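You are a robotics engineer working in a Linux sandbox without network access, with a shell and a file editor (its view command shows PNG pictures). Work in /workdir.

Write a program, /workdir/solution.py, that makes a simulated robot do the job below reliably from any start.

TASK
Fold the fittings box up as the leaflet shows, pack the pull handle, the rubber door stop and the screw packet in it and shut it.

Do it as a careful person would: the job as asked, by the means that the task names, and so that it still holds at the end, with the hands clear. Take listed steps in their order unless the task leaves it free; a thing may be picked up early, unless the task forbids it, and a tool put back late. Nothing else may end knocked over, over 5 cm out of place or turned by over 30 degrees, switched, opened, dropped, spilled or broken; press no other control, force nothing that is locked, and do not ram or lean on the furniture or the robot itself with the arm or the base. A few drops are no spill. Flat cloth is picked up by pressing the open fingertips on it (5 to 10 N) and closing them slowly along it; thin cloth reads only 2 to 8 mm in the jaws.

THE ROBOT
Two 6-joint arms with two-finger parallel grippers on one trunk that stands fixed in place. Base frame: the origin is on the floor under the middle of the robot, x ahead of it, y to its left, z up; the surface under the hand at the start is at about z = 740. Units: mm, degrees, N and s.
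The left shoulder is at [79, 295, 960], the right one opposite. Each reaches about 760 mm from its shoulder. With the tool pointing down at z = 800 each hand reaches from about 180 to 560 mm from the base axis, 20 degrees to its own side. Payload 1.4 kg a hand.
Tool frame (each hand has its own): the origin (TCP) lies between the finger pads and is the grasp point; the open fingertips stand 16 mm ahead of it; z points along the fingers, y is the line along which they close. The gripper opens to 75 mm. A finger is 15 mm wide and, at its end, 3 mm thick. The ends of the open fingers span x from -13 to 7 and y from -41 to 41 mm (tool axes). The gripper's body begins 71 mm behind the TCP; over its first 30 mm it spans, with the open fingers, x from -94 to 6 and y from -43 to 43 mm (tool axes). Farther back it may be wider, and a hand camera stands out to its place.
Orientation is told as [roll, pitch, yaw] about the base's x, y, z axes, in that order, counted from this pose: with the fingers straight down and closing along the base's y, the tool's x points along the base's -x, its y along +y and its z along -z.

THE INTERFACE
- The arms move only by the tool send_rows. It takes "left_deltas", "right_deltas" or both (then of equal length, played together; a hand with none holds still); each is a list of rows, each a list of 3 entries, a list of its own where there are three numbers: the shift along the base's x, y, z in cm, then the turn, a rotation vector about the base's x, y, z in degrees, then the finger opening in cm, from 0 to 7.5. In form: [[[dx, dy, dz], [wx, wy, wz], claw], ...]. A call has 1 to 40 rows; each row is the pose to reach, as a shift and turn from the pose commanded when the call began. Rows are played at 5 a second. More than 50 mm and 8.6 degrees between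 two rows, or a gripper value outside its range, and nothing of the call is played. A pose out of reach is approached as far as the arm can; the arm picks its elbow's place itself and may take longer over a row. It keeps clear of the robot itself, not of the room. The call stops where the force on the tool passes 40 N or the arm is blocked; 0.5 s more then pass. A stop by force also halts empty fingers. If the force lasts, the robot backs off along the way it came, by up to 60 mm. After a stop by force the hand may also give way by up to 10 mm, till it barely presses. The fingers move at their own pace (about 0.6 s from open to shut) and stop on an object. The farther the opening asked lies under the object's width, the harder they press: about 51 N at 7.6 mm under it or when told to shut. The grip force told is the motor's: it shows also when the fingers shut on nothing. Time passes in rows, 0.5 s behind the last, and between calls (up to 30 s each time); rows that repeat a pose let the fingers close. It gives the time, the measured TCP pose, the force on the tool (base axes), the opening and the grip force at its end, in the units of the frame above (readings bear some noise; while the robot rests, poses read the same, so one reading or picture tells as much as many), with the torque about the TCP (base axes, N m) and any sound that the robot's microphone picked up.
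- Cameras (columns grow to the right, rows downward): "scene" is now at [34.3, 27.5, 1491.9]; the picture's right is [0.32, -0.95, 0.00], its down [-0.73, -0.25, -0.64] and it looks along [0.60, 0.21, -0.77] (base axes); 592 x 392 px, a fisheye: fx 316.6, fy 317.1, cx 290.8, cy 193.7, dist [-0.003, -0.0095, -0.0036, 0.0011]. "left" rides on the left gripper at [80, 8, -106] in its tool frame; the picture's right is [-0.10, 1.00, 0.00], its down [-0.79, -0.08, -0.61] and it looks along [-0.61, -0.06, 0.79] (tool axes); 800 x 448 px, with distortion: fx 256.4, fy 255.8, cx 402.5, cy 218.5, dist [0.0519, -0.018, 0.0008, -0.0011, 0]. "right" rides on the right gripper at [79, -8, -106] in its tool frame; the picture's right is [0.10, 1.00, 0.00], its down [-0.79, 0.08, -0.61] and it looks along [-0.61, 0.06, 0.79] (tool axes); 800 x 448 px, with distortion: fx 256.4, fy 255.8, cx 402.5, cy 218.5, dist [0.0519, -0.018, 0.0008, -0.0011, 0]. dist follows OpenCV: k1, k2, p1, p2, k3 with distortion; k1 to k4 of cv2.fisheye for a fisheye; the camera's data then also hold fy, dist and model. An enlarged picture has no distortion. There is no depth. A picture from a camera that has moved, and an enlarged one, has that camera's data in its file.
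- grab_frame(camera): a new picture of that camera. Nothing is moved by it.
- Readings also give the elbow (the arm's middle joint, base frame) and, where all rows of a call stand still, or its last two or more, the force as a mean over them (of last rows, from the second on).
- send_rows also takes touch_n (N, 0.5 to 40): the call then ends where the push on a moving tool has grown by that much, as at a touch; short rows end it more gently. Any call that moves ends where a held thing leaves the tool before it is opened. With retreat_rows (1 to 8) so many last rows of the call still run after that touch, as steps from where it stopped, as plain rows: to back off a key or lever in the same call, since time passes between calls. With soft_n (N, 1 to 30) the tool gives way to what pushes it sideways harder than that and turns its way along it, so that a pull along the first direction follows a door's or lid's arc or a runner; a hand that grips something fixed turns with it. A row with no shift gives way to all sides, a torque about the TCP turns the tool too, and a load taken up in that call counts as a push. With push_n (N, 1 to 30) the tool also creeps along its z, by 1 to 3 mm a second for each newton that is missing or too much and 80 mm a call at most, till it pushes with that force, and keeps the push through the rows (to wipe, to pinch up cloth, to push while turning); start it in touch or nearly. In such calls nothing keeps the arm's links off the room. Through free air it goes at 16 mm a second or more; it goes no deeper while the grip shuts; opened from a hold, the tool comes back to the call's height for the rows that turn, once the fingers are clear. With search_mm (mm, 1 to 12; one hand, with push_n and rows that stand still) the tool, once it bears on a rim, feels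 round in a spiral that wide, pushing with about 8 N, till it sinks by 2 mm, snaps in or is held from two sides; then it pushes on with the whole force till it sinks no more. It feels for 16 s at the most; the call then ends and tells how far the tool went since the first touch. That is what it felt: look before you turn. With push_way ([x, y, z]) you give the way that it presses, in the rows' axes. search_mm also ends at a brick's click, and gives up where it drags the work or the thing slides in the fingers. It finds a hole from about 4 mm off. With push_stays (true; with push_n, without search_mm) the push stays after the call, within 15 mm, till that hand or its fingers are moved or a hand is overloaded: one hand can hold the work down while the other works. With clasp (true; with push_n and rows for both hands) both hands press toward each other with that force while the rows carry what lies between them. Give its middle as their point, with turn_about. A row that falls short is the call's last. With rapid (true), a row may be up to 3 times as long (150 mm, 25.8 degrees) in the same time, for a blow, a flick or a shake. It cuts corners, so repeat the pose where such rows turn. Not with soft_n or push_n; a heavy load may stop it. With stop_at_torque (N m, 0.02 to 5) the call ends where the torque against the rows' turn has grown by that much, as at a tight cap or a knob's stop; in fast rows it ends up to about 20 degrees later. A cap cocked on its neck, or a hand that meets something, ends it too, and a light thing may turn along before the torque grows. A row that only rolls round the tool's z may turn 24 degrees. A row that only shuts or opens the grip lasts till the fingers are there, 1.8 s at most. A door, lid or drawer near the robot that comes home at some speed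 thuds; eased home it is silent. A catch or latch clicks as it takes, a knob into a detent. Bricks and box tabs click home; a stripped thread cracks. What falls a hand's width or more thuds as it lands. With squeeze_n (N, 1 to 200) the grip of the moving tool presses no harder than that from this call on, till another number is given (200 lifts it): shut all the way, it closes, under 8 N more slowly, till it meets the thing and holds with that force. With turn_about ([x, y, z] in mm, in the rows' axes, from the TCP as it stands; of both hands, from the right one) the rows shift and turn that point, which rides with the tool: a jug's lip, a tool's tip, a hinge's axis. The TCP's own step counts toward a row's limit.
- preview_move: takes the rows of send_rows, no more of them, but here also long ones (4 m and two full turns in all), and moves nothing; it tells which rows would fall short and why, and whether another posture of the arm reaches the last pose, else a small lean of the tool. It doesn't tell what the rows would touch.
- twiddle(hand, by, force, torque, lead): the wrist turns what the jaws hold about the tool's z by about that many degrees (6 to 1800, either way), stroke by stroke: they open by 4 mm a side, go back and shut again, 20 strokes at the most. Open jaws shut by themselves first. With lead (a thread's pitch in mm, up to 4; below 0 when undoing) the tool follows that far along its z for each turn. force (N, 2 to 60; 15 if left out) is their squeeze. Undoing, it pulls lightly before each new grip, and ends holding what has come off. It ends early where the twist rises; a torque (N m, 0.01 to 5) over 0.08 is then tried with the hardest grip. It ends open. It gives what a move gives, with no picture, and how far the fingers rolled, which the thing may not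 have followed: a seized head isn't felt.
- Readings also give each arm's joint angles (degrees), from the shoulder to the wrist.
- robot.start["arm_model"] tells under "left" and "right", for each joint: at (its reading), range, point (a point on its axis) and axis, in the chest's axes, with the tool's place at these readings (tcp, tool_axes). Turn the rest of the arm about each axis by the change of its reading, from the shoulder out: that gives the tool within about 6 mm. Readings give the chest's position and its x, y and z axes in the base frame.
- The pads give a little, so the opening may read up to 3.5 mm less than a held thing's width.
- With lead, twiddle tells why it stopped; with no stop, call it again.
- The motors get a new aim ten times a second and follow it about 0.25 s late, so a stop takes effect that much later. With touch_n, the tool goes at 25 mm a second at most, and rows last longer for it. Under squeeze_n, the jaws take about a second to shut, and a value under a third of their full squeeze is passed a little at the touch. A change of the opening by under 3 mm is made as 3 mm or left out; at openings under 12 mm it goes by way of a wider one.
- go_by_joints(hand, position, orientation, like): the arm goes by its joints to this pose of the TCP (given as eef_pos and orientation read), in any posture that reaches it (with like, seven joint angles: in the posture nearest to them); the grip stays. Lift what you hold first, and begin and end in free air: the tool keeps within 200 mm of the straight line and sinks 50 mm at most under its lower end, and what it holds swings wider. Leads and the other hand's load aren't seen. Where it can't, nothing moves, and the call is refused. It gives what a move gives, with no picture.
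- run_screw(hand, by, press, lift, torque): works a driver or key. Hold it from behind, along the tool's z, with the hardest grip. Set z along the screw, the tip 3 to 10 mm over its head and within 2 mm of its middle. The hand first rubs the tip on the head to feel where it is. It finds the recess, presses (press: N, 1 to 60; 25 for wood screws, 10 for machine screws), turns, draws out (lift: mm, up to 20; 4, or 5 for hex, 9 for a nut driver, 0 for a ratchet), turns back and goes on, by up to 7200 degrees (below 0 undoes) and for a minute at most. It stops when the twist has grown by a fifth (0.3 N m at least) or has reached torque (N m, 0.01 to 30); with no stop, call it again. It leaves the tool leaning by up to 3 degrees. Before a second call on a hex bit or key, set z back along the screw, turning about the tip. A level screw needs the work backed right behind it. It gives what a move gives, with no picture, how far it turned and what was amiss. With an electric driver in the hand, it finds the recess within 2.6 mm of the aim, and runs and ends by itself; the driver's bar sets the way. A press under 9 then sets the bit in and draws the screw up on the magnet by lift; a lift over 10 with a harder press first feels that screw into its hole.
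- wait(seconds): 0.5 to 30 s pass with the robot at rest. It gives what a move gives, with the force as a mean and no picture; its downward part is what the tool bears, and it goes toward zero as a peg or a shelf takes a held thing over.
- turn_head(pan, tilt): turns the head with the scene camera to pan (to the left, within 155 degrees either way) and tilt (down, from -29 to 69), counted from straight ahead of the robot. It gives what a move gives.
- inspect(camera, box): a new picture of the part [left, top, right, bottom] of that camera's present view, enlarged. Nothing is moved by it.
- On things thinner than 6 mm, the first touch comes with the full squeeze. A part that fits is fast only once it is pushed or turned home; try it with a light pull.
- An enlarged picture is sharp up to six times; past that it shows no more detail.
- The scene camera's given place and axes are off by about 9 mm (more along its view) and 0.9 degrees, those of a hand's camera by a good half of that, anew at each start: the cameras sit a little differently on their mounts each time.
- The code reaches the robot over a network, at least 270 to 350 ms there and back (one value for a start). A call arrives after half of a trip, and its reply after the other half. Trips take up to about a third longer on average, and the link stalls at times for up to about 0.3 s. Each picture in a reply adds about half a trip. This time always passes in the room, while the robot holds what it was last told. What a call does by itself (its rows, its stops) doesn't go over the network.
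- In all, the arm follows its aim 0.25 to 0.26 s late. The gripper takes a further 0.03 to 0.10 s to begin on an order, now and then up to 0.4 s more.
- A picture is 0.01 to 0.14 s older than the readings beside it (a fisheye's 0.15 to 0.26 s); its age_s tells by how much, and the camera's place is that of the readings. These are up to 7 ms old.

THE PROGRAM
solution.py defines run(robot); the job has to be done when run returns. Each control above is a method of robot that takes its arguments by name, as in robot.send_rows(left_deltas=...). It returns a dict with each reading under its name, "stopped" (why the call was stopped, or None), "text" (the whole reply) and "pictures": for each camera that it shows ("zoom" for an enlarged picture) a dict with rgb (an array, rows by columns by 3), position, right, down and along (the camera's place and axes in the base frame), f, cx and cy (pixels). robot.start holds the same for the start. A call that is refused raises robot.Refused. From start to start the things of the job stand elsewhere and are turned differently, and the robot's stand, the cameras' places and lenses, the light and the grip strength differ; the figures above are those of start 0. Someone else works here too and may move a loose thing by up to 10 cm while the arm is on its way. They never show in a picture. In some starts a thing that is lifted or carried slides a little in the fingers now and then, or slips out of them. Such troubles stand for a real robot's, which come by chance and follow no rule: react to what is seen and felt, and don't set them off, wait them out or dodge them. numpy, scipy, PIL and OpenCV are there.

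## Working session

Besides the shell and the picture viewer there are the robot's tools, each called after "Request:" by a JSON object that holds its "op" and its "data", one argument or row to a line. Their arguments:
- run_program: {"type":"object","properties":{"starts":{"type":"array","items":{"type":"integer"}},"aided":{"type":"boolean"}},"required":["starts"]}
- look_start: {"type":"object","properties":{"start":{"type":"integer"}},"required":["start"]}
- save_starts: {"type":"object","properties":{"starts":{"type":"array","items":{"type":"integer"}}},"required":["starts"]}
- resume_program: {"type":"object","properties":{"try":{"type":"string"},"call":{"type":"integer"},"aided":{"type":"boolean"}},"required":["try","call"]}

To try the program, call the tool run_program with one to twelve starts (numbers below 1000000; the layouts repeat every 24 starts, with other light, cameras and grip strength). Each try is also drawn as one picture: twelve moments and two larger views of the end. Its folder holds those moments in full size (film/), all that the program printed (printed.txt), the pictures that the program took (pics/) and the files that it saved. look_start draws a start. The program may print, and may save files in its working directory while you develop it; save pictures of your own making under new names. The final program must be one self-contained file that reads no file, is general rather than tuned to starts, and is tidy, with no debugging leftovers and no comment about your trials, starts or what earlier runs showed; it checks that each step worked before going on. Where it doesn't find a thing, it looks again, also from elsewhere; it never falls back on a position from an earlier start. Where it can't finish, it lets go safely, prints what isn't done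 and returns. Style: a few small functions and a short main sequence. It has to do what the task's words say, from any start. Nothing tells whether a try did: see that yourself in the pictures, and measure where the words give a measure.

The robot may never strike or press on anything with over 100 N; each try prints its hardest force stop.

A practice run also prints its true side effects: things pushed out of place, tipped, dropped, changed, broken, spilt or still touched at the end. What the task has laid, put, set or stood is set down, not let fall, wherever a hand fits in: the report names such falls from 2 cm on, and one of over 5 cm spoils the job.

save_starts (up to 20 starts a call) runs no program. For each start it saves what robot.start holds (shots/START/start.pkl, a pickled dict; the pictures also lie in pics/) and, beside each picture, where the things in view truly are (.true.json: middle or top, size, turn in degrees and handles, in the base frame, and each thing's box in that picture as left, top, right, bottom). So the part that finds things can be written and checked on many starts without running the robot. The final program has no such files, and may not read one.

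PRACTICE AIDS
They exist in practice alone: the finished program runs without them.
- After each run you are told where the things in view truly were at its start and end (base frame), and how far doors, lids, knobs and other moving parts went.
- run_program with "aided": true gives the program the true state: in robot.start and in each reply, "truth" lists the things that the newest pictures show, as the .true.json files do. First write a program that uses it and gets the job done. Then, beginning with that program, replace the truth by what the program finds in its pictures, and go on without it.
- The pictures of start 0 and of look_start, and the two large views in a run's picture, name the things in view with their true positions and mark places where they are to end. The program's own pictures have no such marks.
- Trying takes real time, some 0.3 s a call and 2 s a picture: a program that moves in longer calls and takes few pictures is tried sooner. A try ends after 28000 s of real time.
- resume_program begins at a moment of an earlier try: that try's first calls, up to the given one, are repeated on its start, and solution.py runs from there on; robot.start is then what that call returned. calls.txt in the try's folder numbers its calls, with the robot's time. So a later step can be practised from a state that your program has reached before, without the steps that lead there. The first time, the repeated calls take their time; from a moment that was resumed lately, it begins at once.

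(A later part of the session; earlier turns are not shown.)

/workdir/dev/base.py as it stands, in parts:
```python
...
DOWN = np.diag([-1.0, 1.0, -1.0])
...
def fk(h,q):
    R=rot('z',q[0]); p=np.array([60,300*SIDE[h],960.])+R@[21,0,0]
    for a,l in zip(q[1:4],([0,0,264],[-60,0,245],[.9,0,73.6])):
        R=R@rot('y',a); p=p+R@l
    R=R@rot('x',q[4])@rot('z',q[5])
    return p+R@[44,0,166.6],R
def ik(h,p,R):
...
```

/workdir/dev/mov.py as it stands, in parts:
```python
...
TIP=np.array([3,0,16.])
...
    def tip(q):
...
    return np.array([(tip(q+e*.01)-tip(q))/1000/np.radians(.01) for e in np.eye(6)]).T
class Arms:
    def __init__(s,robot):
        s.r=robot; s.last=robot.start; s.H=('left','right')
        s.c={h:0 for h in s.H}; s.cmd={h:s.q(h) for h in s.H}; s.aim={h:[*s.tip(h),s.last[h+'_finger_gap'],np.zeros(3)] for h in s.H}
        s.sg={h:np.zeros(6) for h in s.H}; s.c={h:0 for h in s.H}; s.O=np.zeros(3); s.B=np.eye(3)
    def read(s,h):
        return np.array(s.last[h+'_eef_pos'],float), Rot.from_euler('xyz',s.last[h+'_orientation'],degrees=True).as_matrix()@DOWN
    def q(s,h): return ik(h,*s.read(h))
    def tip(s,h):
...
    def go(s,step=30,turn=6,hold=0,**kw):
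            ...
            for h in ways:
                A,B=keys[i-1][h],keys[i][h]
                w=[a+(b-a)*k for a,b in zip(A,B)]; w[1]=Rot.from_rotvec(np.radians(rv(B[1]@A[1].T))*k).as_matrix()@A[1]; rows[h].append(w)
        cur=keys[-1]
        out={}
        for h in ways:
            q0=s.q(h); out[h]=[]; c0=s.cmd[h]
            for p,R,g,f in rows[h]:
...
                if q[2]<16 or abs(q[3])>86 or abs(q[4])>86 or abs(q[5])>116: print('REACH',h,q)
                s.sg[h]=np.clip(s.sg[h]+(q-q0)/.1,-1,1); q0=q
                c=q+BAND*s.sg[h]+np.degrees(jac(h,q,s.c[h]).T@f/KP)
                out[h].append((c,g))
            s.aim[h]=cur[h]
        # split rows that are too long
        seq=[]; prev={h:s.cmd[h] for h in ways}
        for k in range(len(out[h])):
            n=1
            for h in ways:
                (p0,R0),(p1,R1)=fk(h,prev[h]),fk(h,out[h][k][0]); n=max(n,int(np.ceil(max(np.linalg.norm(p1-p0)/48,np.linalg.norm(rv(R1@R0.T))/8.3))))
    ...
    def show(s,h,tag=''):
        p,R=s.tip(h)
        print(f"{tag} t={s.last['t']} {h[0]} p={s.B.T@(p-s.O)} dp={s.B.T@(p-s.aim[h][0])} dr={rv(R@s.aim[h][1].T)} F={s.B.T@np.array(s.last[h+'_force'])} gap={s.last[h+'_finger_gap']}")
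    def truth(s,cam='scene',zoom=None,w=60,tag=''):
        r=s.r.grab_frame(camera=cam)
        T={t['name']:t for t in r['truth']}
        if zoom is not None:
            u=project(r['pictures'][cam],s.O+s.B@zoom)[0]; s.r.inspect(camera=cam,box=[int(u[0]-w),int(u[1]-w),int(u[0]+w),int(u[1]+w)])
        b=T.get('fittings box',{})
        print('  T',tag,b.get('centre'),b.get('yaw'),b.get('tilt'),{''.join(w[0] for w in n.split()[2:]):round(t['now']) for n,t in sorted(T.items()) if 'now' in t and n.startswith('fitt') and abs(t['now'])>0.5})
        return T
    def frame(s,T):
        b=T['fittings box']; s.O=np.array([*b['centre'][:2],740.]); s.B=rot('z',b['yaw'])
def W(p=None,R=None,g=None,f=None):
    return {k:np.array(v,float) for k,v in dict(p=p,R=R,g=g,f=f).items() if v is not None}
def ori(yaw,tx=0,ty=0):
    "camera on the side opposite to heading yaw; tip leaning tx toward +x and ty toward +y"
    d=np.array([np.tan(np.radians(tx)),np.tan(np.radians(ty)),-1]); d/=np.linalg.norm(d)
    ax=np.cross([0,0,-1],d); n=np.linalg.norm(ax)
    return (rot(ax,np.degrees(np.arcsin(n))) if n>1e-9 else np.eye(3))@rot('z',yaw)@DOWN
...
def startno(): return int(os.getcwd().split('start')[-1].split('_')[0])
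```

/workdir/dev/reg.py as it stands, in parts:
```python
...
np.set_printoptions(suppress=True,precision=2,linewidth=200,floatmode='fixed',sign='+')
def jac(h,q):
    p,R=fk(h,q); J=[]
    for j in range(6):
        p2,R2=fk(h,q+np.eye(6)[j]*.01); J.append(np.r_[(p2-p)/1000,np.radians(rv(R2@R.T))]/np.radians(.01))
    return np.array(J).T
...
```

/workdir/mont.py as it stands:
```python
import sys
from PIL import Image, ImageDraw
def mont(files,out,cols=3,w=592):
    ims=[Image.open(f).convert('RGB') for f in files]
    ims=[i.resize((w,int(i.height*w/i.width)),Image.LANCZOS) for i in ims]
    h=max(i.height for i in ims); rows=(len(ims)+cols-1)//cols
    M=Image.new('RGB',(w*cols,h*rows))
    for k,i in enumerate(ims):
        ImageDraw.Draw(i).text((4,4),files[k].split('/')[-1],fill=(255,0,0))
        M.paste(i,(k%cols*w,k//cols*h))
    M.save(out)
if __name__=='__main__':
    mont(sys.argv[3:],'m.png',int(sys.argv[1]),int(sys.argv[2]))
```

Request:
{"op": "run_program", "data": {
  "starts": [12,36],
  "aided": true
}}

```text
start 12: the program ran to its end; ended at 76 s after 55 calls; force stops 0; side effects: fit box is still touched; picture: runs/010_start12/film.png
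truly, at the start (base frame, mm): fittings box middle [447.0, -42.0, 741.0], turned 2.0 degrees; pull handle middle [635.0, 328.0, 750.0], turned 116.0 degrees; fittings box inside top [447.0, -41.0, 743.0], turned 2.0 degrees; rubber door stop middle [421.0, 350.0, 750.0], turned -3.0 degrees; screw packet middle [433.0, -299.0, 750.0], turned 149.0 degrees; fittings box left lid wing middle [324.0, 153.0, 741.0], turned to 0.0 degrees (shut 90.0, open 0.0); fittings box left side middle [321.0, -47.0, 741.0], turned to 0.0 degrees (shut 90.0, open 0.0); fittings box left back ear middle [317.0, 54.0, 741.0], turned to 0.0 degrees (shut 90.0, open 0.0); fittings box left front ear middle [325.0, -149.0, 741.0], turned to -0.0 degrees (shut 90.0, open 0.0); fittings box lid middle [440.0, 155.0, 741.0], turned to 0.0 degrees (shut 90.0, open 0.0); fittings box lid flap middle [436.0, 246.0, 741.0], turned to 0.0 degrees (shut 90.0, open 0.0); fittings box back wall middle [443.0, 59.0, 741.0], turned to -0.0 degrees (shut 90.0, open 0.0); fittings box front wall middle [451.0, -144.0, 741.0], turned to -0.0 degrees (shut 90.0, open 0.0); fittings box wall top middle [452.0, -171.0, 741.0], turned to -0.0 degrees (shut 90.0, open 0.0); fittings box inner wall middle [453.0, -199.0, 741.0], turned to -0.0 degrees (shut 90.0, open 0.0); fittings box right lid wing middle [555.0, 162.0, 741.0], turned to 0.0 degrees (shut 90.0, open 0.0)
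truly, at the end (base frame, mm): fittings box middle [456.0, -46.0, 741.0], turned 6.0 degrees; pull handle middle [635.0, 328.0, 750.0], turned 116.0 degrees; fittings box inside top [456.0, -45.0, 743.0], turned 6.0 degrees; rubber door stop middle [421.0, 350.0, 750.0], turned -3.0 degrees; screw packet middle [433.0, -299.0, 750.0], turned 149.0 degrees; fittings box back wall middle [446.0, 54.0, 742.0], turned to 0.0 degrees (shut 90.0, open 0.0); fittings box left side middle [331.0, -59.0, 742.0], turned to -0.0 degrees (shut 90.0, open 0.0); fittings box right back ear middle [572.0, 66.0, 742.0], turned to 0.0 degrees (shut 90.0, open 0.0); fittings box left front ear middle [341.0, -161.0, 742.0], turned to 0.2 degrees (shut 90.0, open 0.0); fittings box right side middle [582.0, -34.0, 742.0], turned to 0.0 degrees (shut 90.0, open 0.0); fittings box front wall middle [466.0, -147.0, 742.0], turned to 0.0 degrees (shut 90.0, open 0.0); fittings box lid middle [437.0, 150.0, 742.0], turned to -0.0 degrees (shut 90.0, open 0.0); fittings box wall top middle [469.0, -175.0, 742.0], turned to -0.0 degrees (shut 90.0, open 0.0); fittings box left back ear middle [321.0, 41.0, 742.0], turned to 0.3 degrees (shut 90.0, open 0.0); fittings box right lid wing middle [551.0, 164.0, 742.0], turned to 0.0 degrees (shut 90.0, open 0.0); fittings box inner wall middle [472.0, -202.0, 742.0], turned to -0.0 degrees (shut 90.0, open 0.0)
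truly, parts that move: fittings box left lid wing turns from 90 (shut) to 0 (open) degrees: 0 at the start, 0 to 0 on the way, 0 at the end; fittings box left side turns from 90 (shut) to 0 (open) degrees: 0 at the start, -0.1 to 6.6 on the way, -0 at the end; fittings box left back ear turns from 90 (shut) to 0 (open) degrees: 0 at the start, 0 to 0.3 on the way, 0.3 at the end; fittings box left front ear turns from 90 (shut) to 0 (open) degrees: -0 at the start, -0 to 0.2 on the way, 0.2 at the end; fittings box lid turns from 90 (shut) to 0 (open) degrees: 0 at the start, 0 to 0 on the way, -0 at the end; fittings box lid flap turns from 90 (shut) to 0 (open) degrees: 0 at the start, 0 to 0 on the way, 0 at the end; fittings box back wall turns from 90 (shut) to 0 (open) degrees: -0 at the start, -0 to -0 on the way, 0 at the end; fittings box front wall turns from 90 (shut) to 0 (open) degrees: -0 at the start, -0 to -0 on the way, 0 at the end

start 36: the program ran to its end; ended at 51 s after 28 calls; force stops 0; side effects: fit box is still touched; picture: runs/010_start36/film.png
truly, at the start (base frame, mm): fittings box middle [447.0, -42.0, 741.0], turned 2.0 degrees; pull handle middle [635.0, 328.0, 750.0], turned 116.0 degrees; fittings box inside top [447.0, -41.0, 743.0], turned 2.0 degrees; rubber door stop middle [421.0, 350.0, 750.0], turned -3.0 degrees; screw packet middle [433.0, -299.0, 750.0], turned 149.0 degrees; fittings box left front ear middle [325.0, -149.0, 741.0], turned to -0.0 degrees (shut 90.0, open 0.0); fittings box left side middle [321.0, -47.0, 741.0], turned to 0.0 degrees (shut 90.0, open 0.0); fittings box lid flap middle [436.0, 246.0, 741.0], turned to 0.0 degrees (shut 90.0, open 0.0); fittings box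 left lid wing middle [324.0, 153.0, 741.0], turned to 0.0 degrees (shut 90.0, open 0.0); fittings box lid middle [440.0, 155.0, 741.0], turned to 0.0 degrees (shut 90.0, open 0.0); fittings box front wall middle [451.0, -144.0, 741.0], turned to -0.0 degrees (shut 90.0, open 0.0); fittings box wall top middle [452.0, -171.0, 741.0], turned to -0.0 degrees (shut 90.0, open 0.0); fittings box left back ear middle [317.0, 54.0, 741.0], turned to 0.0 degrees (shut 90.0, open 0.0); fittings box inner wall middle [453.0, -199.0, 741.0], turned to -0.0 degrees (shut 90.0, open 0.0); fittings box back wall middle [443.0, 59.0, 741.0], turned to -0.0 degrees (shut 90.0, open 0.0); fittings box right lid wing middle [555.0, 162.0, 741.0], turned to 0.0 degrees (shut 90.0, open 0.0)
truly, at the end (base frame, mm): fittings box middle [468.0, -57.0, 741.0], turned 13.0 degrees; pull handle middle [635.0, 328.0, 750.0], turned 116.0 degrees; fittings box inside top [467.0, -55.0, 743.0], turned 13.0 degrees; rubber door stop middle [421.0, 350.0, 750.0], turned -3.0 degrees; screw packet middle [433.0, -299.0, 750.0], turned 149.0 degrees; fittings box back wall middle [445.0, 42.0, 742.0], turned to 0.0 degrees (shut 90.0, open 0.0); fittings box left side middle [345.0, -85.0, 742.0], turned to -0.0 degrees (shut 90.0, open 0.0); fittings box right back ear middle [568.0, 69.0, 742.0], turned to 0.1 degrees (shut 90.0, open 0.0); fittings box right side middle [591.0, -29.0, 742.0], turned to 0.1 degrees (shut 90.0, open 0.0); fittings box lid middle [424.0, 135.0, 742.0], turned to -0.1 degrees (shut 90.0, open 0.0); fittings box left back ear middle [323.0, 13.0, 742.0], turned to 1.4 degrees (shut 90.0, open 0.0); fittings box left front ear middle [367.0, -185.0, 742.0], turned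 to 0.0 degrees (shut 90.0, open 0.0); fittings box right lid wing middle [536.0, 164.0, 742.0], turned to 0.0 degrees (shut 90.0, open 0.0); fittings box front wall middle [490.0, -156.0, 742.0], turned to 0.0 degrees (shut 90.0, open 0.0); fittings box wall top middle [496.0, -183.0, 742.0], turned to -0.0 degrees (shut 90.0, open 0.0); fittings box right front ear middle [613.0, -129.0, 742.0], turned to 0.0 degrees (shut 90.0, open 0.0)
truly, parts that move: fittings box left front ear turns from 90 (shut) to 0 (open) degrees: -0 at the start, -0 to -0 on the way, 0 at the end; fittings box left side turns from 90 (shut) to 0 (open) degrees: 0 at the start, 0 to 1.4 on the way, -0 at the end; fittings box lid flap turns from 90 (shut) to 0 (open) degrees: 0 at the start, 0 to 0 on the way, 0 at the end; fittings box left lid wing turns from 90 (shut) to 0 (open) degrees: 0 at the start, 0 to 0 on the way, 0 at the end; fittings box lid turns from 90 (shut) to 0 (open) degrees: 0 at the start, -0.1 to 0 on the way, -0.1 at the end; fittings box front wall turns from 90 (shut) to 0 (open) degrees: -0 at the start, -0 to -0 on the way, 0 at the end; fittings box wall top turns from 90 (shut) to 0 (open) degrees: -0 at the start, -0 to -0 on the way, -0 at the end; fittings box left back ear turns from 90 (shut) to 0 (open) degrees: 0 at the start, 0 to 1.4 on the way, 1.4 at the end
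```

```bash
cd /workdir; cat runs/010*/out.txt
```

```text
variant 12 11
  T  [447.0, -42.0, 741.0] 2.0 0 {}
down -153 [-155.3  -42.5    0.3]
  T  [447.0, -42.0, 741.0] 2.0 0 {}
0 [-149.   -42.5    1.1] [-14.6, -2.5, 6.3]
NOTE ['right hand out of reach, approached as far as the arm can: row 1 (row 1: the arm would meet the other arm; short by 10.0 mm and 2.0 degrees)']
1 [-148.7  -42.5    1.2] [-14.1, -3.3, 5.8]
NOTE ['right hand out of reach, approached as far as the arm can: row 1 (row 1: the arm would meet the other arm; short by 5.0 mm and 0.0 degrees)']
2 [-148.4  -42.8    1.2] [-14.2, -4.2, 5.6]
3 [-148.   -43.     1.4] [-12.8, -3.6, 5.2]
4 [-145.2  -46.9    1.7] [-10.8, -5.1, 0.9]
5 [-143.6  -48.9    2.1] [-10.2, -4.4, 0.6]
6 [-142.5  -50.     2.3] [-10.0, -4.2, -0.5]
7 [-141.8  -50.8    2.5] [-9.3, -4.4, -1.9]
8 [-141.4  -51.3    2.9] [-8.7, -2.5, -2.1]
9 [-140.8  -51.7    3.4] [-7.3, -3.1, -2.9]
10 [-140.1  -52.3    3.8] [-7.1, -2.7, -3.4]
11 [-139.6  -52.7    5.4] [-6.7, -1.7, -4.4]
12 [-138.8  -53.     7.8] [-6.9, -2.6, -5.2]
13 [-120.   -43.9   18.6] [-0.9, 0.5, -3.4]
  T  [456.0, -46.0, 741.0] 6.0 0 {}
[-103.5  -40.3   19.8]
  T  [456.0, -46.0, 741.0] 6.0 0 {}
down -150 [-134.6  -48.3   -0.4]
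  T  [456.0, -46.0, 741.0] 6.0 0 {}
0 [-128.4  -50.1    1.6] [-16.2, -4.2, 26.6]
1 [-128.4  -49.8    2.8] [-6.4, 0.4, 15.8]
2 [-128.4  -49.7    2.9] [-7.0, -0.3, 12.6]
3 [-128.4  -49.8    3.1] [-6.0, -1.6, 10.1]
4 [-128.4  -49.9    3.4] [-6.6, 0.7, 8.3]
5 [-91.4 -28.7  10.3] [-0.8, -0.3, -1.0]
6 [-91.1 -28.8  10.6] [-0.2, 0.0, -1.8]
7 [-90.8 -28.8  10.6] [0.5, 1.2, -2.3]
8 [-89.  -27.4  14.8] [-0.3, 0.4, -2.2]
  T  [456.0, -46.0, 741.0] 6.0 0 {}
[-104.1  -39.9   18.9]
  T  [456.0, -46.0, 741.0] 6.0 0 {}
down -147 [-127.8  -43.9    0.2]
  T  [456.0, -46.0, 741.0] 6.0 0 {}
0 [-122.   -46.3    2. ] [-14.0, -4.1, 21.0]
1 [-122.   -45.8    2.7] [-7.4, -0.4, 14.5]
2 [-121.9  -45.8    2.9] [-6.5, 0.2, 11.4]
3 [-121.8  -45.9    3.1] [-5.6, 0.8, 8.5]
4 [-87.  -29.1   9.8] [-0.4, 1.4, -1.0]
5 [-85.8 -28.5  10.6] [0.2, 0.1, -2.0]
6 [-85.6 -28.5  10.8] [0.4, 0.3, -2.9]
7 [-84.8 -27.9  12.3] [-0.1, 1.5, -2.0]
8 [-83.9 -27.8  14.6] [0.3, 0.0, -3.1]
  T  [456.0, -46.0, 741.0] 6.0 0 {}
[-104.2  -40.5   19. ]
  T  [456.0, -46.0, 741.0] 6.0 0 {}
variant 20 14
  T  [447.0, -42.0, 741.0] 2.0 0 {}
down -153 [-155.   -43.9    0. ]
  T  [447.0, -42.0, 741.0] 2.0 0 {}
0 [-147.2  -44.6    1.6] [-16.8, -4.6, 8.6]
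1 [-142.2  -50.1    3.1] [-10.0, -3.0, -1.6]
2 [-80.8 -14.   36.3] [0.6, 0.7, -2.8]
  T  [456.0, -49.0, 741.0] 7.0 0 {}
[-93.9 -26.3  52.5]
  T  [456.0, -49.0, 741.0] 7.0 0 {}
down -150 [-153.8  -43.2    0.1]
  T  [456.0, -49.0, 741.0] 7.0 0 {}
0 [-71.1 -21.4  27.8] [-0.2, -0.6, 0.3]
  T  [467.0, -57.0, 741.0] 13.0 0 {}
[-93.7 -28.   53.1]
  T  [467.0, -57.0, 741.0] 13.0 0 {}
down -147 [-150.   -42.    -0.2]
  T  [467.0, -57.0, 741.0] 13.0 0 {}
0 [-62.7 -13.6  32.8] [-2.2, -1.6, 1.3]
  T  [468.0, -57.0, 741.0] 13.0 0 {'lbe': 1}
[-93.3 -28.2  52.5]
  T  [468.0, -57.0, 741.0] 13.0 0 {'lbe': 1}
```

```bash
cd /workdir/dev; python3 - <<'E'
s=open('mov.py').read()
s=s.replace("def jac(h,q):","def jac(h,q,c=0):").replace("p,R=fk(h,q); return p+R@TIP\n","p,R=fk(h,q); return p+R@(TIP+[0,c,0])\n")
s=s.replace("s.O=np.zeros(3);","s.c={h:0 for h in s.H}; s.O=np.zeros(3);")
s=s.replace("s.cmd={h:s.q(h)","s.c={h:0 for h in s.H}; s.cmd={h:s.q(h)")
s=s.replace("p,R=s.read(h); return p+R@TIP,R","p,R=s.read(h); return p+R@(TIP+[0,s.c[h],0]),R\n    def point(s,h,c):\n        s.aim[h][0]=s.aim[h][0]+s.aim[h][1]@[0,c-s.c[h],0]; s.c[h]=c\n    def at(s,h): return s.B.T@(s.tip(h)[0]-s.O)")
s=s.replace("q=ik(h,p-R@TIP,R)","q=ik(h,p-R@(TIP+[0,s.c[h],0]),R)").replace("jac(h,q).T@f","jac(h,q,s.c[h]).T@f")
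open('mov.py','w').write(s)
E
cat > e4.py <<'E'
def run(robot):
    N,S=[(15,10),(20,14)][startno()//24]
    b=Arms(robot); robot.turn_head(pan=-10,tilt=65); b.frame(b.truth()); h='right'
    b.point(h,-37.5)
    R=ori(90,2.3,0)
    b.go(left=W([-50,300,150],DOWN,75),right=W([-82,0,100],R,g=75))
    b.go(right=W([-82,0,20],R))
    b.go(step=6,right=[W([-82,0,2],R),W(f=[0,0,-8])]); b.show(h); b.truth(h)
    b.go(right=W(g=0,f=[0,0,-N]),hold=5,squeeze_n=S); b.show(h); b.truth(h)
    for a in (6,12,20,30,40):
        b.point(h,-b.last['right_finger_gap']/2); p=b.at(h)
        b.go(step=10,right=W(p,ori(90,a,0),f=[0,0,-N])); b.show(h,a); b.truth(h)
    p=b.at(h); g=b.last['right_finger_gap']
    b.go(right=W(g=min(75,g+10),f=[0,0,-N]),hold=3); b.show(h); b.truth(h)
    b.go(right=W(p+[0,0,60],g=75)); b.truth(h)
    robot.wait(seconds=10); b.truth('scene',zoom=[0,0,0])
E
cd ..; cat dev/base.py dev/mov.py dev/e4.py > solution.py
```

```text
(no output)
```

Request:
{"op": "run_program", "data": {
  "starts": [12,36],
  "aided": true
}}

```text
start 12: the program ran to its end; ended at 41 s after 25 calls; force stops 0; side effects: none; picture: runs/011_start12/film.png
truly, at the start (base frame, mm): fittings box middle [447.0, -42.0, 741.0], turned 2.0 degrees; pull handle middle [635.0, 328.0, 750.0], turned 116.0 degrees; fittings box inside top [447.0, -41.0, 743.0], turned 2.0 degrees; rubber door stop middle [421.0, 350.0, 750.0], turned -3.0 degrees; screw packet middle [433.0, -299.0, 750.0], turned 149.0 degrees; fittings box left lid wing middle [324.0, 153.0, 741.0], turned to 0.0 degrees (shut 90.0, open 0.0); fittings box left side middle [321.0, -47.0, 741.0], turned to 0.0 degrees (shut 90.0, open 0.0); fittings box left back ear middle [317.0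, 54.0, 741.0], turned to 0.0 degrees (shut 90.0, open 0.0); fittings box left front ear middle [325.0, -149.0, 741.0], turned to -0.0 degrees (shut 90.0, open 0.0); fittings box lid middle [440.0, 155.0, 741.0], turned to 0.0 degrees (shut 90.0, open 0.0); fittings box lid flap middle [436.0, 246.0, 741.0], turned to 0.0 degrees (shut 90.0, open 0.0); fittings box back wall middle [443.0, 59.0, 741.0], turned to -0.0 degrees (shut 90.0, open 0.0); fittings box front wall middle [451.0, -144.0, 741.0], turned to -0.0 degrees (shut 90.0, open 0.0); fittings box wall top middle [452.0, -171.0, 741.0], turned to -0.0 degrees (shut 90.0, open 0.0); fittings box inner wall middle [453.0, -199.0, 741.0], turned to -0.0 degrees (shut 90.0, open 0.0); fittings box right lid wing middle [555.0, 162.0, 741.0], turned to 0.0 degrees (shut 90.0, open 0.0)
truly, at the end (base frame, mm): fittings box middle [448.0, -41.0, 742.0], turned 3.0 degrees; pull handle middle [635.0, 328.0, 750.0], turned 116.0 degrees; fittings box inside top [448.0, -39.0, 743.0], turned 3.0 degrees; rubber door stop middle [421.0, 350.0, 750.0], turned -3.0 degrees; screw packet middle [433.0, -299.0, 750.0], turned 149.0 degrees; fittings box left side middle [322.0, -47.0, 742.0], turned to -0.1 degrees (shut 90.0, open 0.0); fittings box left back ear middle [317.0, 54.0, 742.0], turned to 0.5 degrees (shut 90.0, open 0.0); fittings box left front ear middle [327.0, -149.0, 742.0], turned to 0.4 degrees (shut 90.0, open 0.0); fittings box lid flap middle [434.0, 247.0, 742.0], turned to 0.0 degrees (shut 90.0, open 0.0); fittings box lid middle [438.0, 156.0, 742.0], turned to -0.0 degrees (shut 90.0, open 0.0); fittings box back wall middle [443.0, 60.0, 742.0], turned to 0.0 degrees (shut 90.0, open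 0.0); fittings box left lid wing middle [323.0, 154.0, 742.0], turned to 0.0 degrees (shut 90.0, open 0.0); fittings box front wall middle [453.0, -142.0, 742.0], turned to 0.0 degrees (shut 90.0, open 0.0); fittings box wall top middle [454.0, -170.0, 742.0], turned to 0.0 degrees (shut 90.0, open 0.0); fittings box inner wall middle [455.0, -197.0, 742.0], turned to 0.0 degrees (shut 90.0, open 0.0); fittings box right lid wing middle [554.0, 165.0, 742.0], turned to 0.0 degrees (shut 90.0, open 0.0)
truly, parts that move: fittings box left lid wing turns from 90 (shut) to 0 (open) degrees: 0 at the start, 0 to 0 on the way, 0 at the end; fittings box left side turns from 90 (shut) to 0 (open) degrees: 0 at the start, -0.1 to 0.1 on the way, -0.1 at the end; fittings box left back ear turns from 90 (shut) to 0 (open) degrees: 0 at the start, 0 to 0.5 on the way, 0.5 at the end; fittings box left front ear turns from 90 (shut) to 0 (open) degrees: -0 at the start, -0 to 0.4 on the way, 0.4 at the end; fittings box lid turns from 90 (shut) to 0 (open) degrees: 0 at the start, 0 to 0 on the way, -0 at the end; fittings box lid flap turns from 90 (shut) to 0 (open) degrees: 0 at the start, 0 to 0 on the way, 0 at the end; fittings box back wall turns from 90 (shut) to 0 (open) degrees: -0 at the start, -0 to -0 on the way, 0 at the end; fittings box front wall turns from 90 (shut) to 0 (open) degrees: -0 at the start, -0 to -0 on the way, 0 at the end

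start 36: the program ran to its end; ended at 44 s after 25 calls; force stops 0; side effects: none; picture: runs/011_start36/film.png
truly, at the start (base frame, mm): fittings box middle [447.0, -42.0, 741.0], turned 2.0 degrees; pull handle middle [635.0, 328.0, 750.0], turned 116.0 degrees; fittings box inside top [447.0, -41.0, 743.0], turned 2.0 degrees; rubber door stop middle [421.0, 350.0, 750.0], turned -3.0 degrees; screw packet middle [433.0, -299.0, 750.0], turned 149.0 degrees; fittings box left front ear middle [325.0, -149.0, 741.0], turned to -0.0 degrees (shut 90.0, open 0.0); fittings box left side middle [321.0, -47.0, 741.0], turned to 0.0 degrees (shut 90.0, open 0.0); fittings box lid flap middle [436.0, 246.0, 741.0], turned to 0.0 degrees (shut 90.0, open 0.0); fittings box left lid wing middle [324.0, 153.0, 741.0], turned to 0.0 degrees (shut 90.0, open 0.0); fittings box lid middle [440.0, 155.0, 741.0], turned to 0.0 degrees (shut 90.0, open 0.0); fittings box front wall middle [451.0, -144.0, 741.0], turned to -0.0 degrees (shut 90.0, open 0.0); fittings box wall top middle [452.0, -171.0, 741.0], turned to -0.0 degrees (shut 90.0, open 0.0); fittings box left back ear middle [317.0, 54.0, 741.0], turned to 0.0 degrees (shut 90.0, open 0.0); fittings box inner wall middle [453.0, -199.0, 741.0], turned to -0.0 degrees (shut 90.0, open 0.0); fittings box back wall middle [443.0, 59.0, 741.0], turned to -0.0 degrees (shut 90.0, open 0.0); fittings box right lid wing middle [555.0, 162.0, 741.0], turned to 0.0 degrees (shut 90.0, open 0.0)
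truly, at the end (base frame, mm): fittings box middle [447.0, -42.0, 742.0], turned 2.0 degrees; pull handle middle [635.0, 328.0, 750.0], turned 116.0 degrees; fittings box inside top [447.0, -40.0, 743.0], turned 2.0 degrees; rubber door stop middle [421.0, 350.0, 750.0], turned -3.0 degrees; screw packet middle [433.0, -299.0, 750.0], turned 149.0 degrees; fittings box left side middle [321.0, -47.0, 742.0], turned to -0.1 degrees (shut 90.0, open 0.0); fittings box left back ear middle [317.0, 53.0, 742.0], turned to 0.3 degrees (shut 90.0, open 0.0); fittings box left front ear middle [325.0, -150.0, 742.0], turned to 0.3 degrees (shut 90.0, open 0.0); fittings box lid flap middle [435.0, 247.0, 742.0], turned to 0.0 degrees (shut 90.0, open 0.0); fittings box lid middle [439.0, 155.0, 742.0], turned to 0.0 degrees (shut 90.0, open 0.0); fittings box back wall middle [443.0, 59.0, 742.0], turned to -0.0 degrees (shut 90.0, open 0.0); fittings box left lid wing middle [323.0, 153.0, 742.0], turned to 0.0 degrees (shut 90.0, open 0.0); fittings box front wall middle [451.0, -143.0, 742.0], turned to -0.0 degrees (shut 90.0, open 0.0); fittings box wall top middle [452.0, -171.0, 742.0], turned to -0.0 degrees (shut 90.0, open 0.0); fittings box inner wall middle [453.0, -198.0, 742.0], turned to -0.0 degrees (shut 90.0, open 0.0); fittings box right lid wing middle [554.0, 163.0, 742.0], turned to 0.0 degrees (shut 90.0, open 0.0)
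truly, parts that move: fittings box left front ear turns from 90 (shut) to 0 (open) degrees: -0 at the start, -0 to 0.3 on the way, 0.3 at the end; fittings box left side turns from 90 (shut) to 0 (open) degrees: 0 at the start, -0.1 to 0.1 on the way, -0.1 at the end; fittings box lid flap turns from 90 (shut) to 0 (open) degrees: 0 at the start, 0 to 0 on the way, 0 at the end; fittings box left lid wing turns from 90 (shut) to 0 (open) degrees: 0 at the start, 0 to 0 on the way, 0 at the end; fittings box lid turns from 90 (shut) to 0 (open) degrees: 0 at the start, 0 to 0 on the way, 0 at the end; fittings box front wall turns from 90 (shut) to 0 (open) degrees: -0 at the start, -0 to -0 on the way, -0 at the end; fittings box wall top turns from 90 (shut) to 0 (open) degrees: -0 at the start, -0 to -0 on the way, -0 at the end; fittings box left back ear turns from 90 (shut) to 0 (open) degrees: 0 at the start, 0 to 0.3 on the way, 0.3 at the end
```

```bash
cd /workdir; cat runs/011*/out.txt; R=runs/011_start12; python3 mont.py 3 592 $(ls $R/pics/*right.png | sed -n '2,10p')
```

```text
  T  [447.0, -42.0, 741.0] 2.0 0 {}
 t=10.7 r p=[-84.9  -2.4   2.3] dp=[-2.9 -2.4  0.3] dr=[-0.3  0.6  0.1] F=[ 0.9  2.  14. ] gap=74.8
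  T  [447.0, -42.0, 741.0] 2.0 0 {}
 t=13.6 r p=[-86.6  -2.2   1. ] dp=[-4.6 -2.2 -1. ] dr=[-0.3  1.1 -0.1] F=[-4.1 -1.9 18.7] gap=66.2
  T  [445.0, -43.0, 741.0] 2.0 0 {}
6 t=15.9 r p=[-103.3   -1.3    2.3] dp=[-12.3   0.9   1.4] dr=[ 0.9  3.2 -0.1] F=[ 3.3  1.2 16.4] gap=44.2
  T  [446.0, -43.0, 741.0] 2.0 0 {}
12 t=18.0 r p=[-125.    -1.6    4.9] dp=[-10.8  -0.3   3.2] dr=[0.6 2.7 0.3] F=[ 1.5  1.1 19.7] gap=23.4
  T  [446.0, -42.0, 742.0] 2.0 0 {}
20 t=20.3 r p=[-143.7   -1.9    3.5] dp=[-8.4 -0.2  0.2] dr=[ 0.5  2.2 -0.3] F=[-0.   2.4 15.8] gap=4.6
  T  [447.0, -42.0, 741.0] 2.0 0 {}
30 t=22.9 r p=[-158.9    0.5   -1. ] dp=[-6.2  2.3 -1.6] dr=[1.3 1.8 0.2] F=[ 1.2  0.1 13.2] gap=0.0
  T  [448.0, -41.0, 742.0] 3.0 0 {}
NOTE ["right hand out of reach, approached as far as the arm can: row 1 (row 1: the arm would meet the robot's body; short by 9.0 mm and 1.0 degrees)"]
40 t=24.4 r p=[-160.9    0.5   -2.2] dp=[-0.  -0.  -0.2] dr=[ 1.1 11.3  0. ] F=[-0.  -0.2 14.6] gap=0.0
  T  [448.0, -41.0, 742.0] 3.0 0 {}
 t=26.6 r p=[-156.6    0.8    0.5] dp=[4.3 0.2 2.6] dr=[ 1.2  9.5 -0.3] F=[ 1.1  0.3 15.2] gap=9.2
  T  [448.0, -41.0, 742.0] 3.0 0 {}
  T  [448.0, -41.0, 742.0] 3.0 0 {}
  T  [448.0, -41.0, 742.0] 3.0 0 {}
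  T  [447.0, -42.0, 741.0] 2.0 0 {}
 t=11.0 r p=[-85.2  -2.3   2. ] dp=[-3.2 -2.3 -0. ] dr=[-0.4  0.7 -0. ] F=[ 0.9  1.4 12.8] gap=74.8
  T  [447.0, -42.0, 741.0] 2.0 0 {}
 t=13.9 r p=[-87.5  -1.7   0.1] dp=[-5.5 -1.7 -1.9] dr=[-0.4  1.2  0.2] F=[-1.5 -0.5 24.7] gap=66.6
  T  [445.0, -43.0, 741.0] 2.0 0 {}
6 t=16.9 r p=[-105.1   -2.4    1.1] dp=[-13.4  -0.7   1.1] dr=[ 0.7  3.5 -0.3] F=[ 1.7  0.7 23. ] gap=41.9
  T  [446.0, -43.0, 742.0] 2.0 0 {}
12 t=19.2 r p=[-128.2   -3.6    3.1] dp=[-10.7  -1.2   2.5] dr=[0.3 2.9 0.1] F=[ 1.2  1.  22.6] gap=23.0
  T  [446.0, -42.0, 742.0] 2.0 0 {}
20 t=21.9 r p=[-147.3   -2.4    3.5] dp=[-9.8  1.2  1.9] dr=[ 0.7  2.  -0.2] F=[-0.2  1.5 21. ] gap=0.0
  T  [447.0, -42.0, 742.0] 2.0 0 {}
30 t=24.4 r p=[-158.6   -0.7   -0.9] dp=[-0.4  1.6 -0.8] dr=[1.3 1.3 0. ] F=[ 2.7  0.6 14.9] gap=0.0
  T  [447.0, -42.0, 742.0] 2.0 0 {}
NOTE ["right hand out of reach, approached as far as the arm can: row 1 (row 1: the arm would meet the robot's body; short by 19.0 mm and 2.0 degrees)"]
40 t=26.0 r p=[-158.6   -0.6   -0.9] dp=[0.  0.1 0. ] dr=[ 1.  11.2 -0.1] F=[ 2.9  1.  15.2] gap=0.0
  T  [447.0, -42.0, 742.0] 2.0 0 {}
 t=28.4 r p=[-157.9   -0.     0.5] dp=[0.7 0.7 1.4] dr=[ 1.2 10.5 -0.3] F=[ 2.1 -0.1 16.3] gap=9.1
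  T  [447.0, -42.0, 742.0] 2.0 0 {}
  T  [447.0, -42.0, 742.0] 2.0 0 {}
  T  [447.0, -42.0, 742.0] 2.0 0 {}
```

View /workdir/m.png

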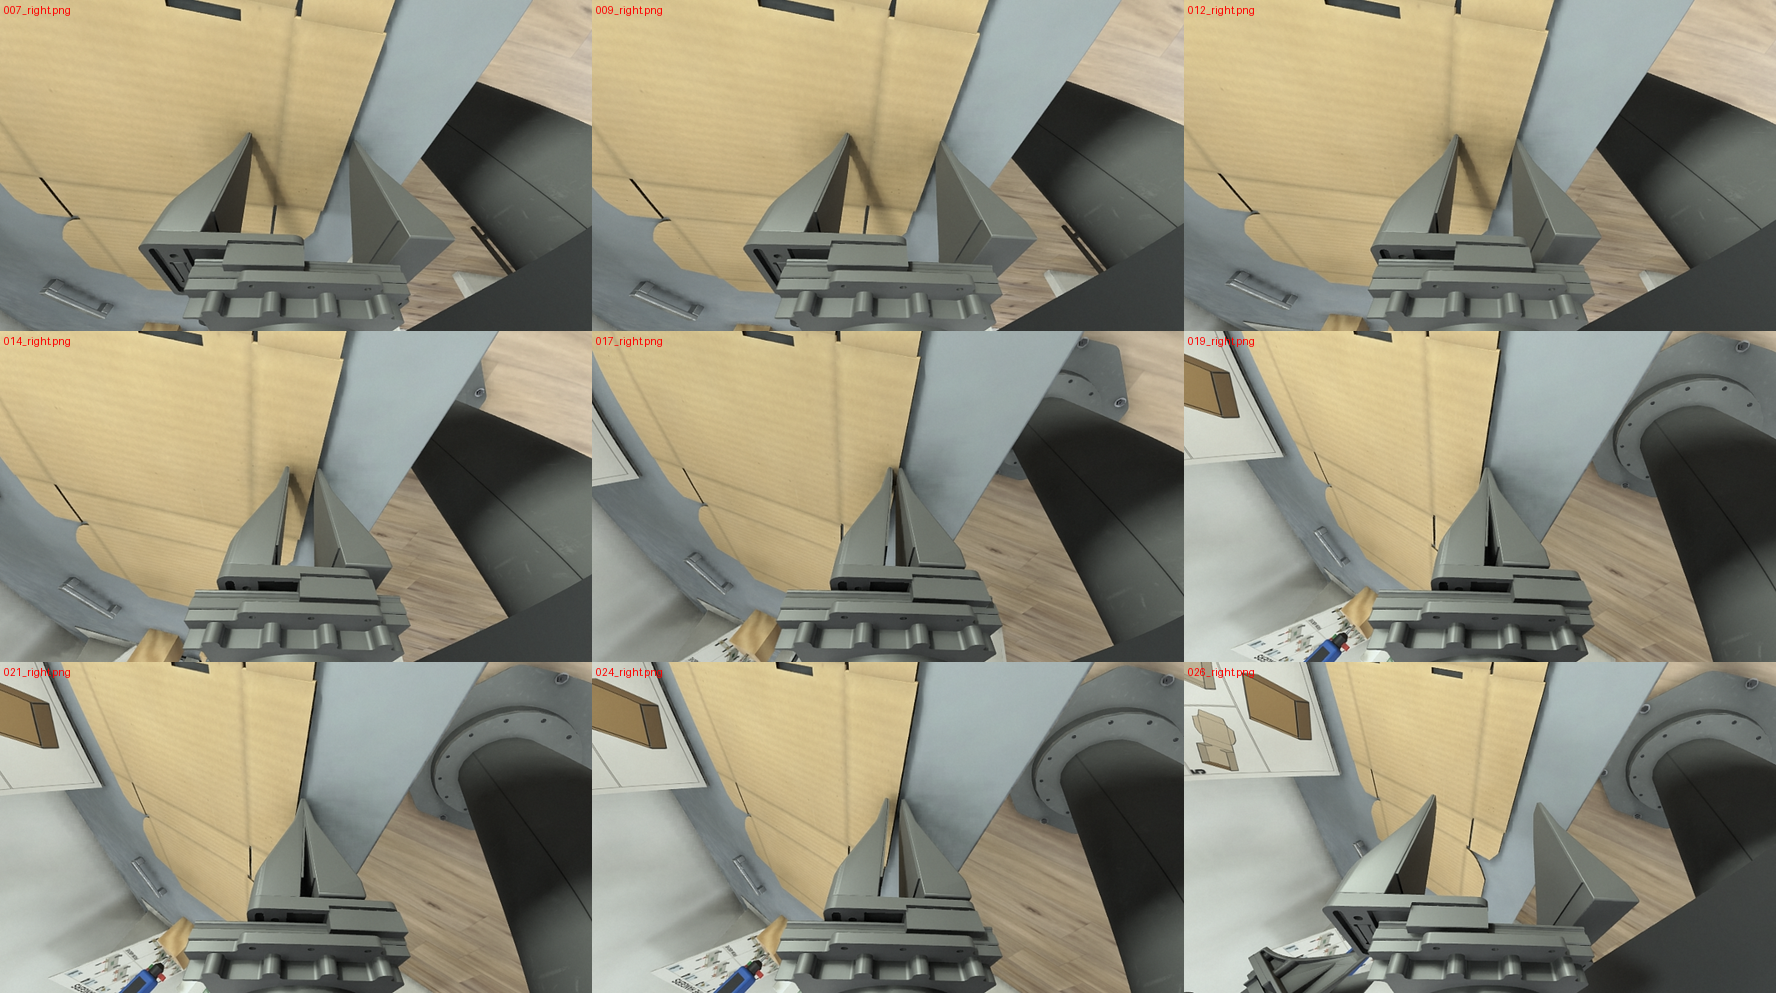

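```bash
cd /workdir/dev; sed -i 's/for a in (6,12,20,30,40)/for a in (-5,-12,-20,-30,-40)/' e4.py; cd ..; cat dev/base.py dev/mov.py dev/e4.py > solution.py
```

```text
(no output)
```

Request:
{"op": "run_program", "data": {
  "starts": [12,36],
  "aided": true
}}

```text
start 12: the program ran to its end; ended at 42 s after 25 calls; force stops 1, the hardest at 40 N; side effects: fit box is still touched; picture: runs/012_start12/film.png
truly, at the start (base frame, mm): fittings box middle [447.0, -42.0, 741.0], turned 2.0 degrees; pull handle middle [635.0, 328.0, 750.0], turned 116.0 degrees; fittings box inside top [447.0, -41.0, 743.0], turned 2.0 degrees; rubber door stop middle [421.0, 350.0, 750.0], turned -3.0 degrees; screw packet middle [433.0, -299.0, 750.0], turned 149.0 degrees; fittings box left lid wing middle [324.0, 153.0, 741.0], turned to 0.0 degrees (shut 90.0, open 0.0); fittings box left side middle [321.0, -47.0, 741.0], turned to 0.0 degrees (shut 90.0, open 0.0); fittings box left back ear middle [317.0, 54.0, 741.0], turned to 0.0 degrees (shut 90.0, open 0.0); fittings box left front ear middle [325.0, -149.0, 741.0], turned to -0.0 degrees (shut 90.0, open 0.0); fittings box lid middle [440.0, 155.0, 741.0], turned to 0.0 degrees (shut 90.0, open 0.0); fittings box lid flap middle [436.0, 246.0, 741.0], turned to 0.0 degrees (shut 90.0, open 0.0); fittings box back wall middle [443.0, 59.0, 741.0], turned to -0.0 degrees (shut 90.0, open 0.0); fittings box front wall middle [451.0, -144.0, 741.0], turned to -0.0 degrees (shut 90.0, open 0.0); fittings box wall top middle [452.0, -171.0, 741.0], turned to -0.0 degrees (shut 90.0, open 0.0); fittings box inner wall middle [453.0, -199.0, 741.0], turned to -0.0 degrees (shut 90.0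, open 0.0); fittings box right lid wing middle [555.0, 162.0, 741.0], turned to 0.0 degrees (shut 90.0, open 0.0)
truly, at the end (base frame, mm): fittings box middle [469.0, -30.0, 741.0], turned 2.0 degrees; pull handle middle [635.0, 328.0, 750.0], turned 116.0 degrees; fittings box inside top [469.0, -28.0, 743.0], turned 2.0 degrees; rubber door stop middle [421.0, 350.0, 750.0], turned -3.0 degrees; screw packet middle [433.0, -299.0, 750.0], turned 149.0 degrees; fittings box left side middle [342.0, -33.0, 742.0], turned to 0.1 degrees (shut 90.0, open 0.0); fittings box left front ear middle [345.0, -136.0, 742.0], turned to 0.1 degrees (shut 90.0, open 0.0); fittings box left back ear middle [340.0, 67.0, 742.0], turned to 0.1 degrees (shut 90.0, open 0.0); fittings box front wall middle [471.0, -131.0, 742.0], turned to 0.1 degrees (shut 90.0, open 0.0); fittings box back wall middle [466.0, 71.0, 741.0], turned to -0.0 degrees (shut 90.0, open 0.0); fittings box wall top middle [472.0, -159.0, 742.0], turned to -0.0 degrees (shut 90.0, open 0.0); fittings box lid flap middle [461.0, 259.0, 742.0], turned to 0.0 degrees (shut 90.0, open 0.0); fittings box inner wall middle [473.0, -186.0, 742.0], turned to -0.0 degrees (shut 90.0, open 0.0); fittings box left lid wing middle [347.0, 167.0, 742.0], turned to 0.0 degrees (shut 90.0, open 0.0); fittings box lid middle [463.0, 167.0, 741.0], turned to 0.0 degrees (shut 90.0, open 0.0); fittings box right side middle [595.0, -27.0, 742.0], turned to 0.0 degrees (shut 90.0, open 0.0)
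truly, parts that move: fittings box left lid wing turns from 90 (shut) to 0 (open) degrees: 0 at the start, 0 to 0 on the way, 0 at the end; fittings box left side turns from 90 (shut) to 0 (open) degrees: 0 at the start, 0 to 8.3 on the way, 0.1 at the end; fittings box left back ear turns from 90 (shut) to 0 (open) degrees: 0 at the start, 0 to 0.1 on the way, 0.1 at the end; fittings box left front ear turns from 90 (shut) to 0 (open) degrees: -0 at the start, -0 to 0.1 on the way, 0.1 at the end; fittings box lid turns from 90 (shut) to 0 (open) degrees: 0 at the start, 0 to 0 on the way, 0 at the end; fittings box lid flap turns from 90 (shut) to 0 (open) degrees: 0 at the start, 0 to 0 on the way, 0 at the end; fittings box back wall turns from 90 (shut) to 0 (open) degrees: -0 at the start, -0 to -0 on the way, -0 at the end; fittings box front wall turns from 90 (shut) to 0 (open) degrees: -0 at the start, -0 to 0.1 on the way, 0.1 at the end

start 36: the program ran to its end; ended at 43 s after 25 calls; force stops 1, the hardest at 50 N; side effects: fit box is still touched; picture: runs/012_start36/film.png
truly, at the start (base frame, mm): fittings box middle [447.0, -42.0, 741.0], turned 2.0 degrees; pull handle middle [635.0, 328.0, 750.0], turned 116.0 degrees; fittings box inside top [447.0, -41.0, 743.0], turned 2.0 degrees; rubber door stop middle [421.0, 350.0, 750.0], turned -3.0 degrees; screw packet middle [433.0, -299.0, 750.0], turned 149.0 degrees; fittings box left front ear middle [325.0, -149.0, 741.0], turned to -0.0 degrees (shut 90.0, open 0.0); fittings box left side middle [321.0, -47.0, 741.0], turned to 0.0 degrees (shut 90.0, open 0.0); fittings box lid flap middle [436.0, 246.0, 741.0], turned to 0.0 degrees (shut 90.0,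 open 0.0); fittings box left lid wing middle [324.0, 153.0, 741.0], turned to 0.0 degrees (shut 90.0, open 0.0); fittings box lid middle [440.0, 155.0, 741.0], turned to 0.0 degrees (shut 90.0, open 0.0); fittings box front wall middle [451.0, -144.0, 741.0], turned to -0.0 degrees (shut 90.0, open 0.0); fittings box wall top middle [452.0, -171.0, 741.0], turned to -0.0 degrees (shut 90.0, open 0.0); fittings box left back ear middle [317.0, 54.0, 741.0], turned to 0.0 degrees (shut 90.0, open 0.0); fittings box inner wall middle [453.0, -199.0, 741.0], turned to -0.0 degrees (shut 90.0, open 0.0); fittings box back wall middle [443.0, 59.0, 741.0], turned to -0.0 degrees (shut 90.0, open 0.0); fittings box right lid wing middle [555.0, 162.0, 741.0], turned to 0.0 degrees (shut 90.0, open 0.0)
truly, at the end (base frame, mm): fittings box middle [468.0, -30.0, 741.0], turned 2.0 degrees; pull handle middle [635.0, 328.0, 750.0], turned 116.0 degrees; fittings box inside top [468.0, -29.0, 743.0], turned 2.0 degrees; rubber door stop middle [421.0, 350.0, 750.0], turned -3.0 degrees; screw packet middle [433.0, -299.0, 750.0], turned 149.0 degrees; fittings box left side middle [342.0, -34.0, 743.0], turned to 3.8 degrees (shut 90.0, open 0.0); fittings box left back ear middle [340.0, 67.0, 743.0], turned to 0.0 degrees (shut 90.0, open 0.0); fittings box left front ear middle [345.0, -137.0, 743.0], turned to 0.0 degrees (shut 90.0, open 0.0); fittings box back wall middle [465.0, 71.0, 742.0], turned to 0.0 degrees (shut 90.0, open 0.0); fittings box front wall middle [471.0, -132.0, 742.0], turned to 0.1 degrees (shut 90.0, open 0.0); fittings box wall top middle [472.0, -160.0, 742.0], turned to -0.0 degrees (shut 90.0, open 0.0); fittings box lid flap middle [460.0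, 258.0, 742.0], turned to 0.0 degrees (shut 90.0, open 0.0); fittings box inner wall middle [473.0, -187.0, 742.0], turned to -0.0 degrees (shut 90.0, open 0.0); fittings box left lid wing middle [347.0, 166.0, 742.0], turned to 0.0 degrees (shut 90.0, open 0.0); fittings box lid middle [463.0, 167.0, 741.0], turned to -0.0 degrees (shut 90.0, open 0.0); fittings box right side middle [594.0, -27.0, 742.0], turned to 0.1 degrees (shut 90.0, open 0.0)
truly, parts that move: fittings box left front ear turns from 90 (shut) to 0 (open) degrees: -0 at the start, -0 to -0 on the way, 0 at the end; fittings box left side turns from 90 (shut) to 0 (open) degrees: 0 at the start, 0 to 17.8 on the way, 3.8 at the end; fittings box lid flap turns from 90 (shut) to 0 (open) degrees: 0 at the start, 0 to 0 on the way, 0 at the end; fittings box left lid wing turns from 90 (shut) to 0 (open) degrees: 0 at the start, 0 to 0 on the way, 0 at the end; fittings box lid turns from 90 (shut) to 0 (open) degrees: 0 at the start, 0 to 0 on the way, -0 at the end; fittings box front wall turns from 90 (shut) to 0 (open) degrees: -0 at the start, -0 to 0.1 on the way, 0.1 at the end; fittings box wall top turns from 90 (shut) to 0 (open) degrees: -0 at the start, -0 to -0 on the way, -0 at the end; fittings box left back ear turns from 90 (shut) to 0 (open) degrees: 0 at the start, 0 to 0 on the way, 0 at the end
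```

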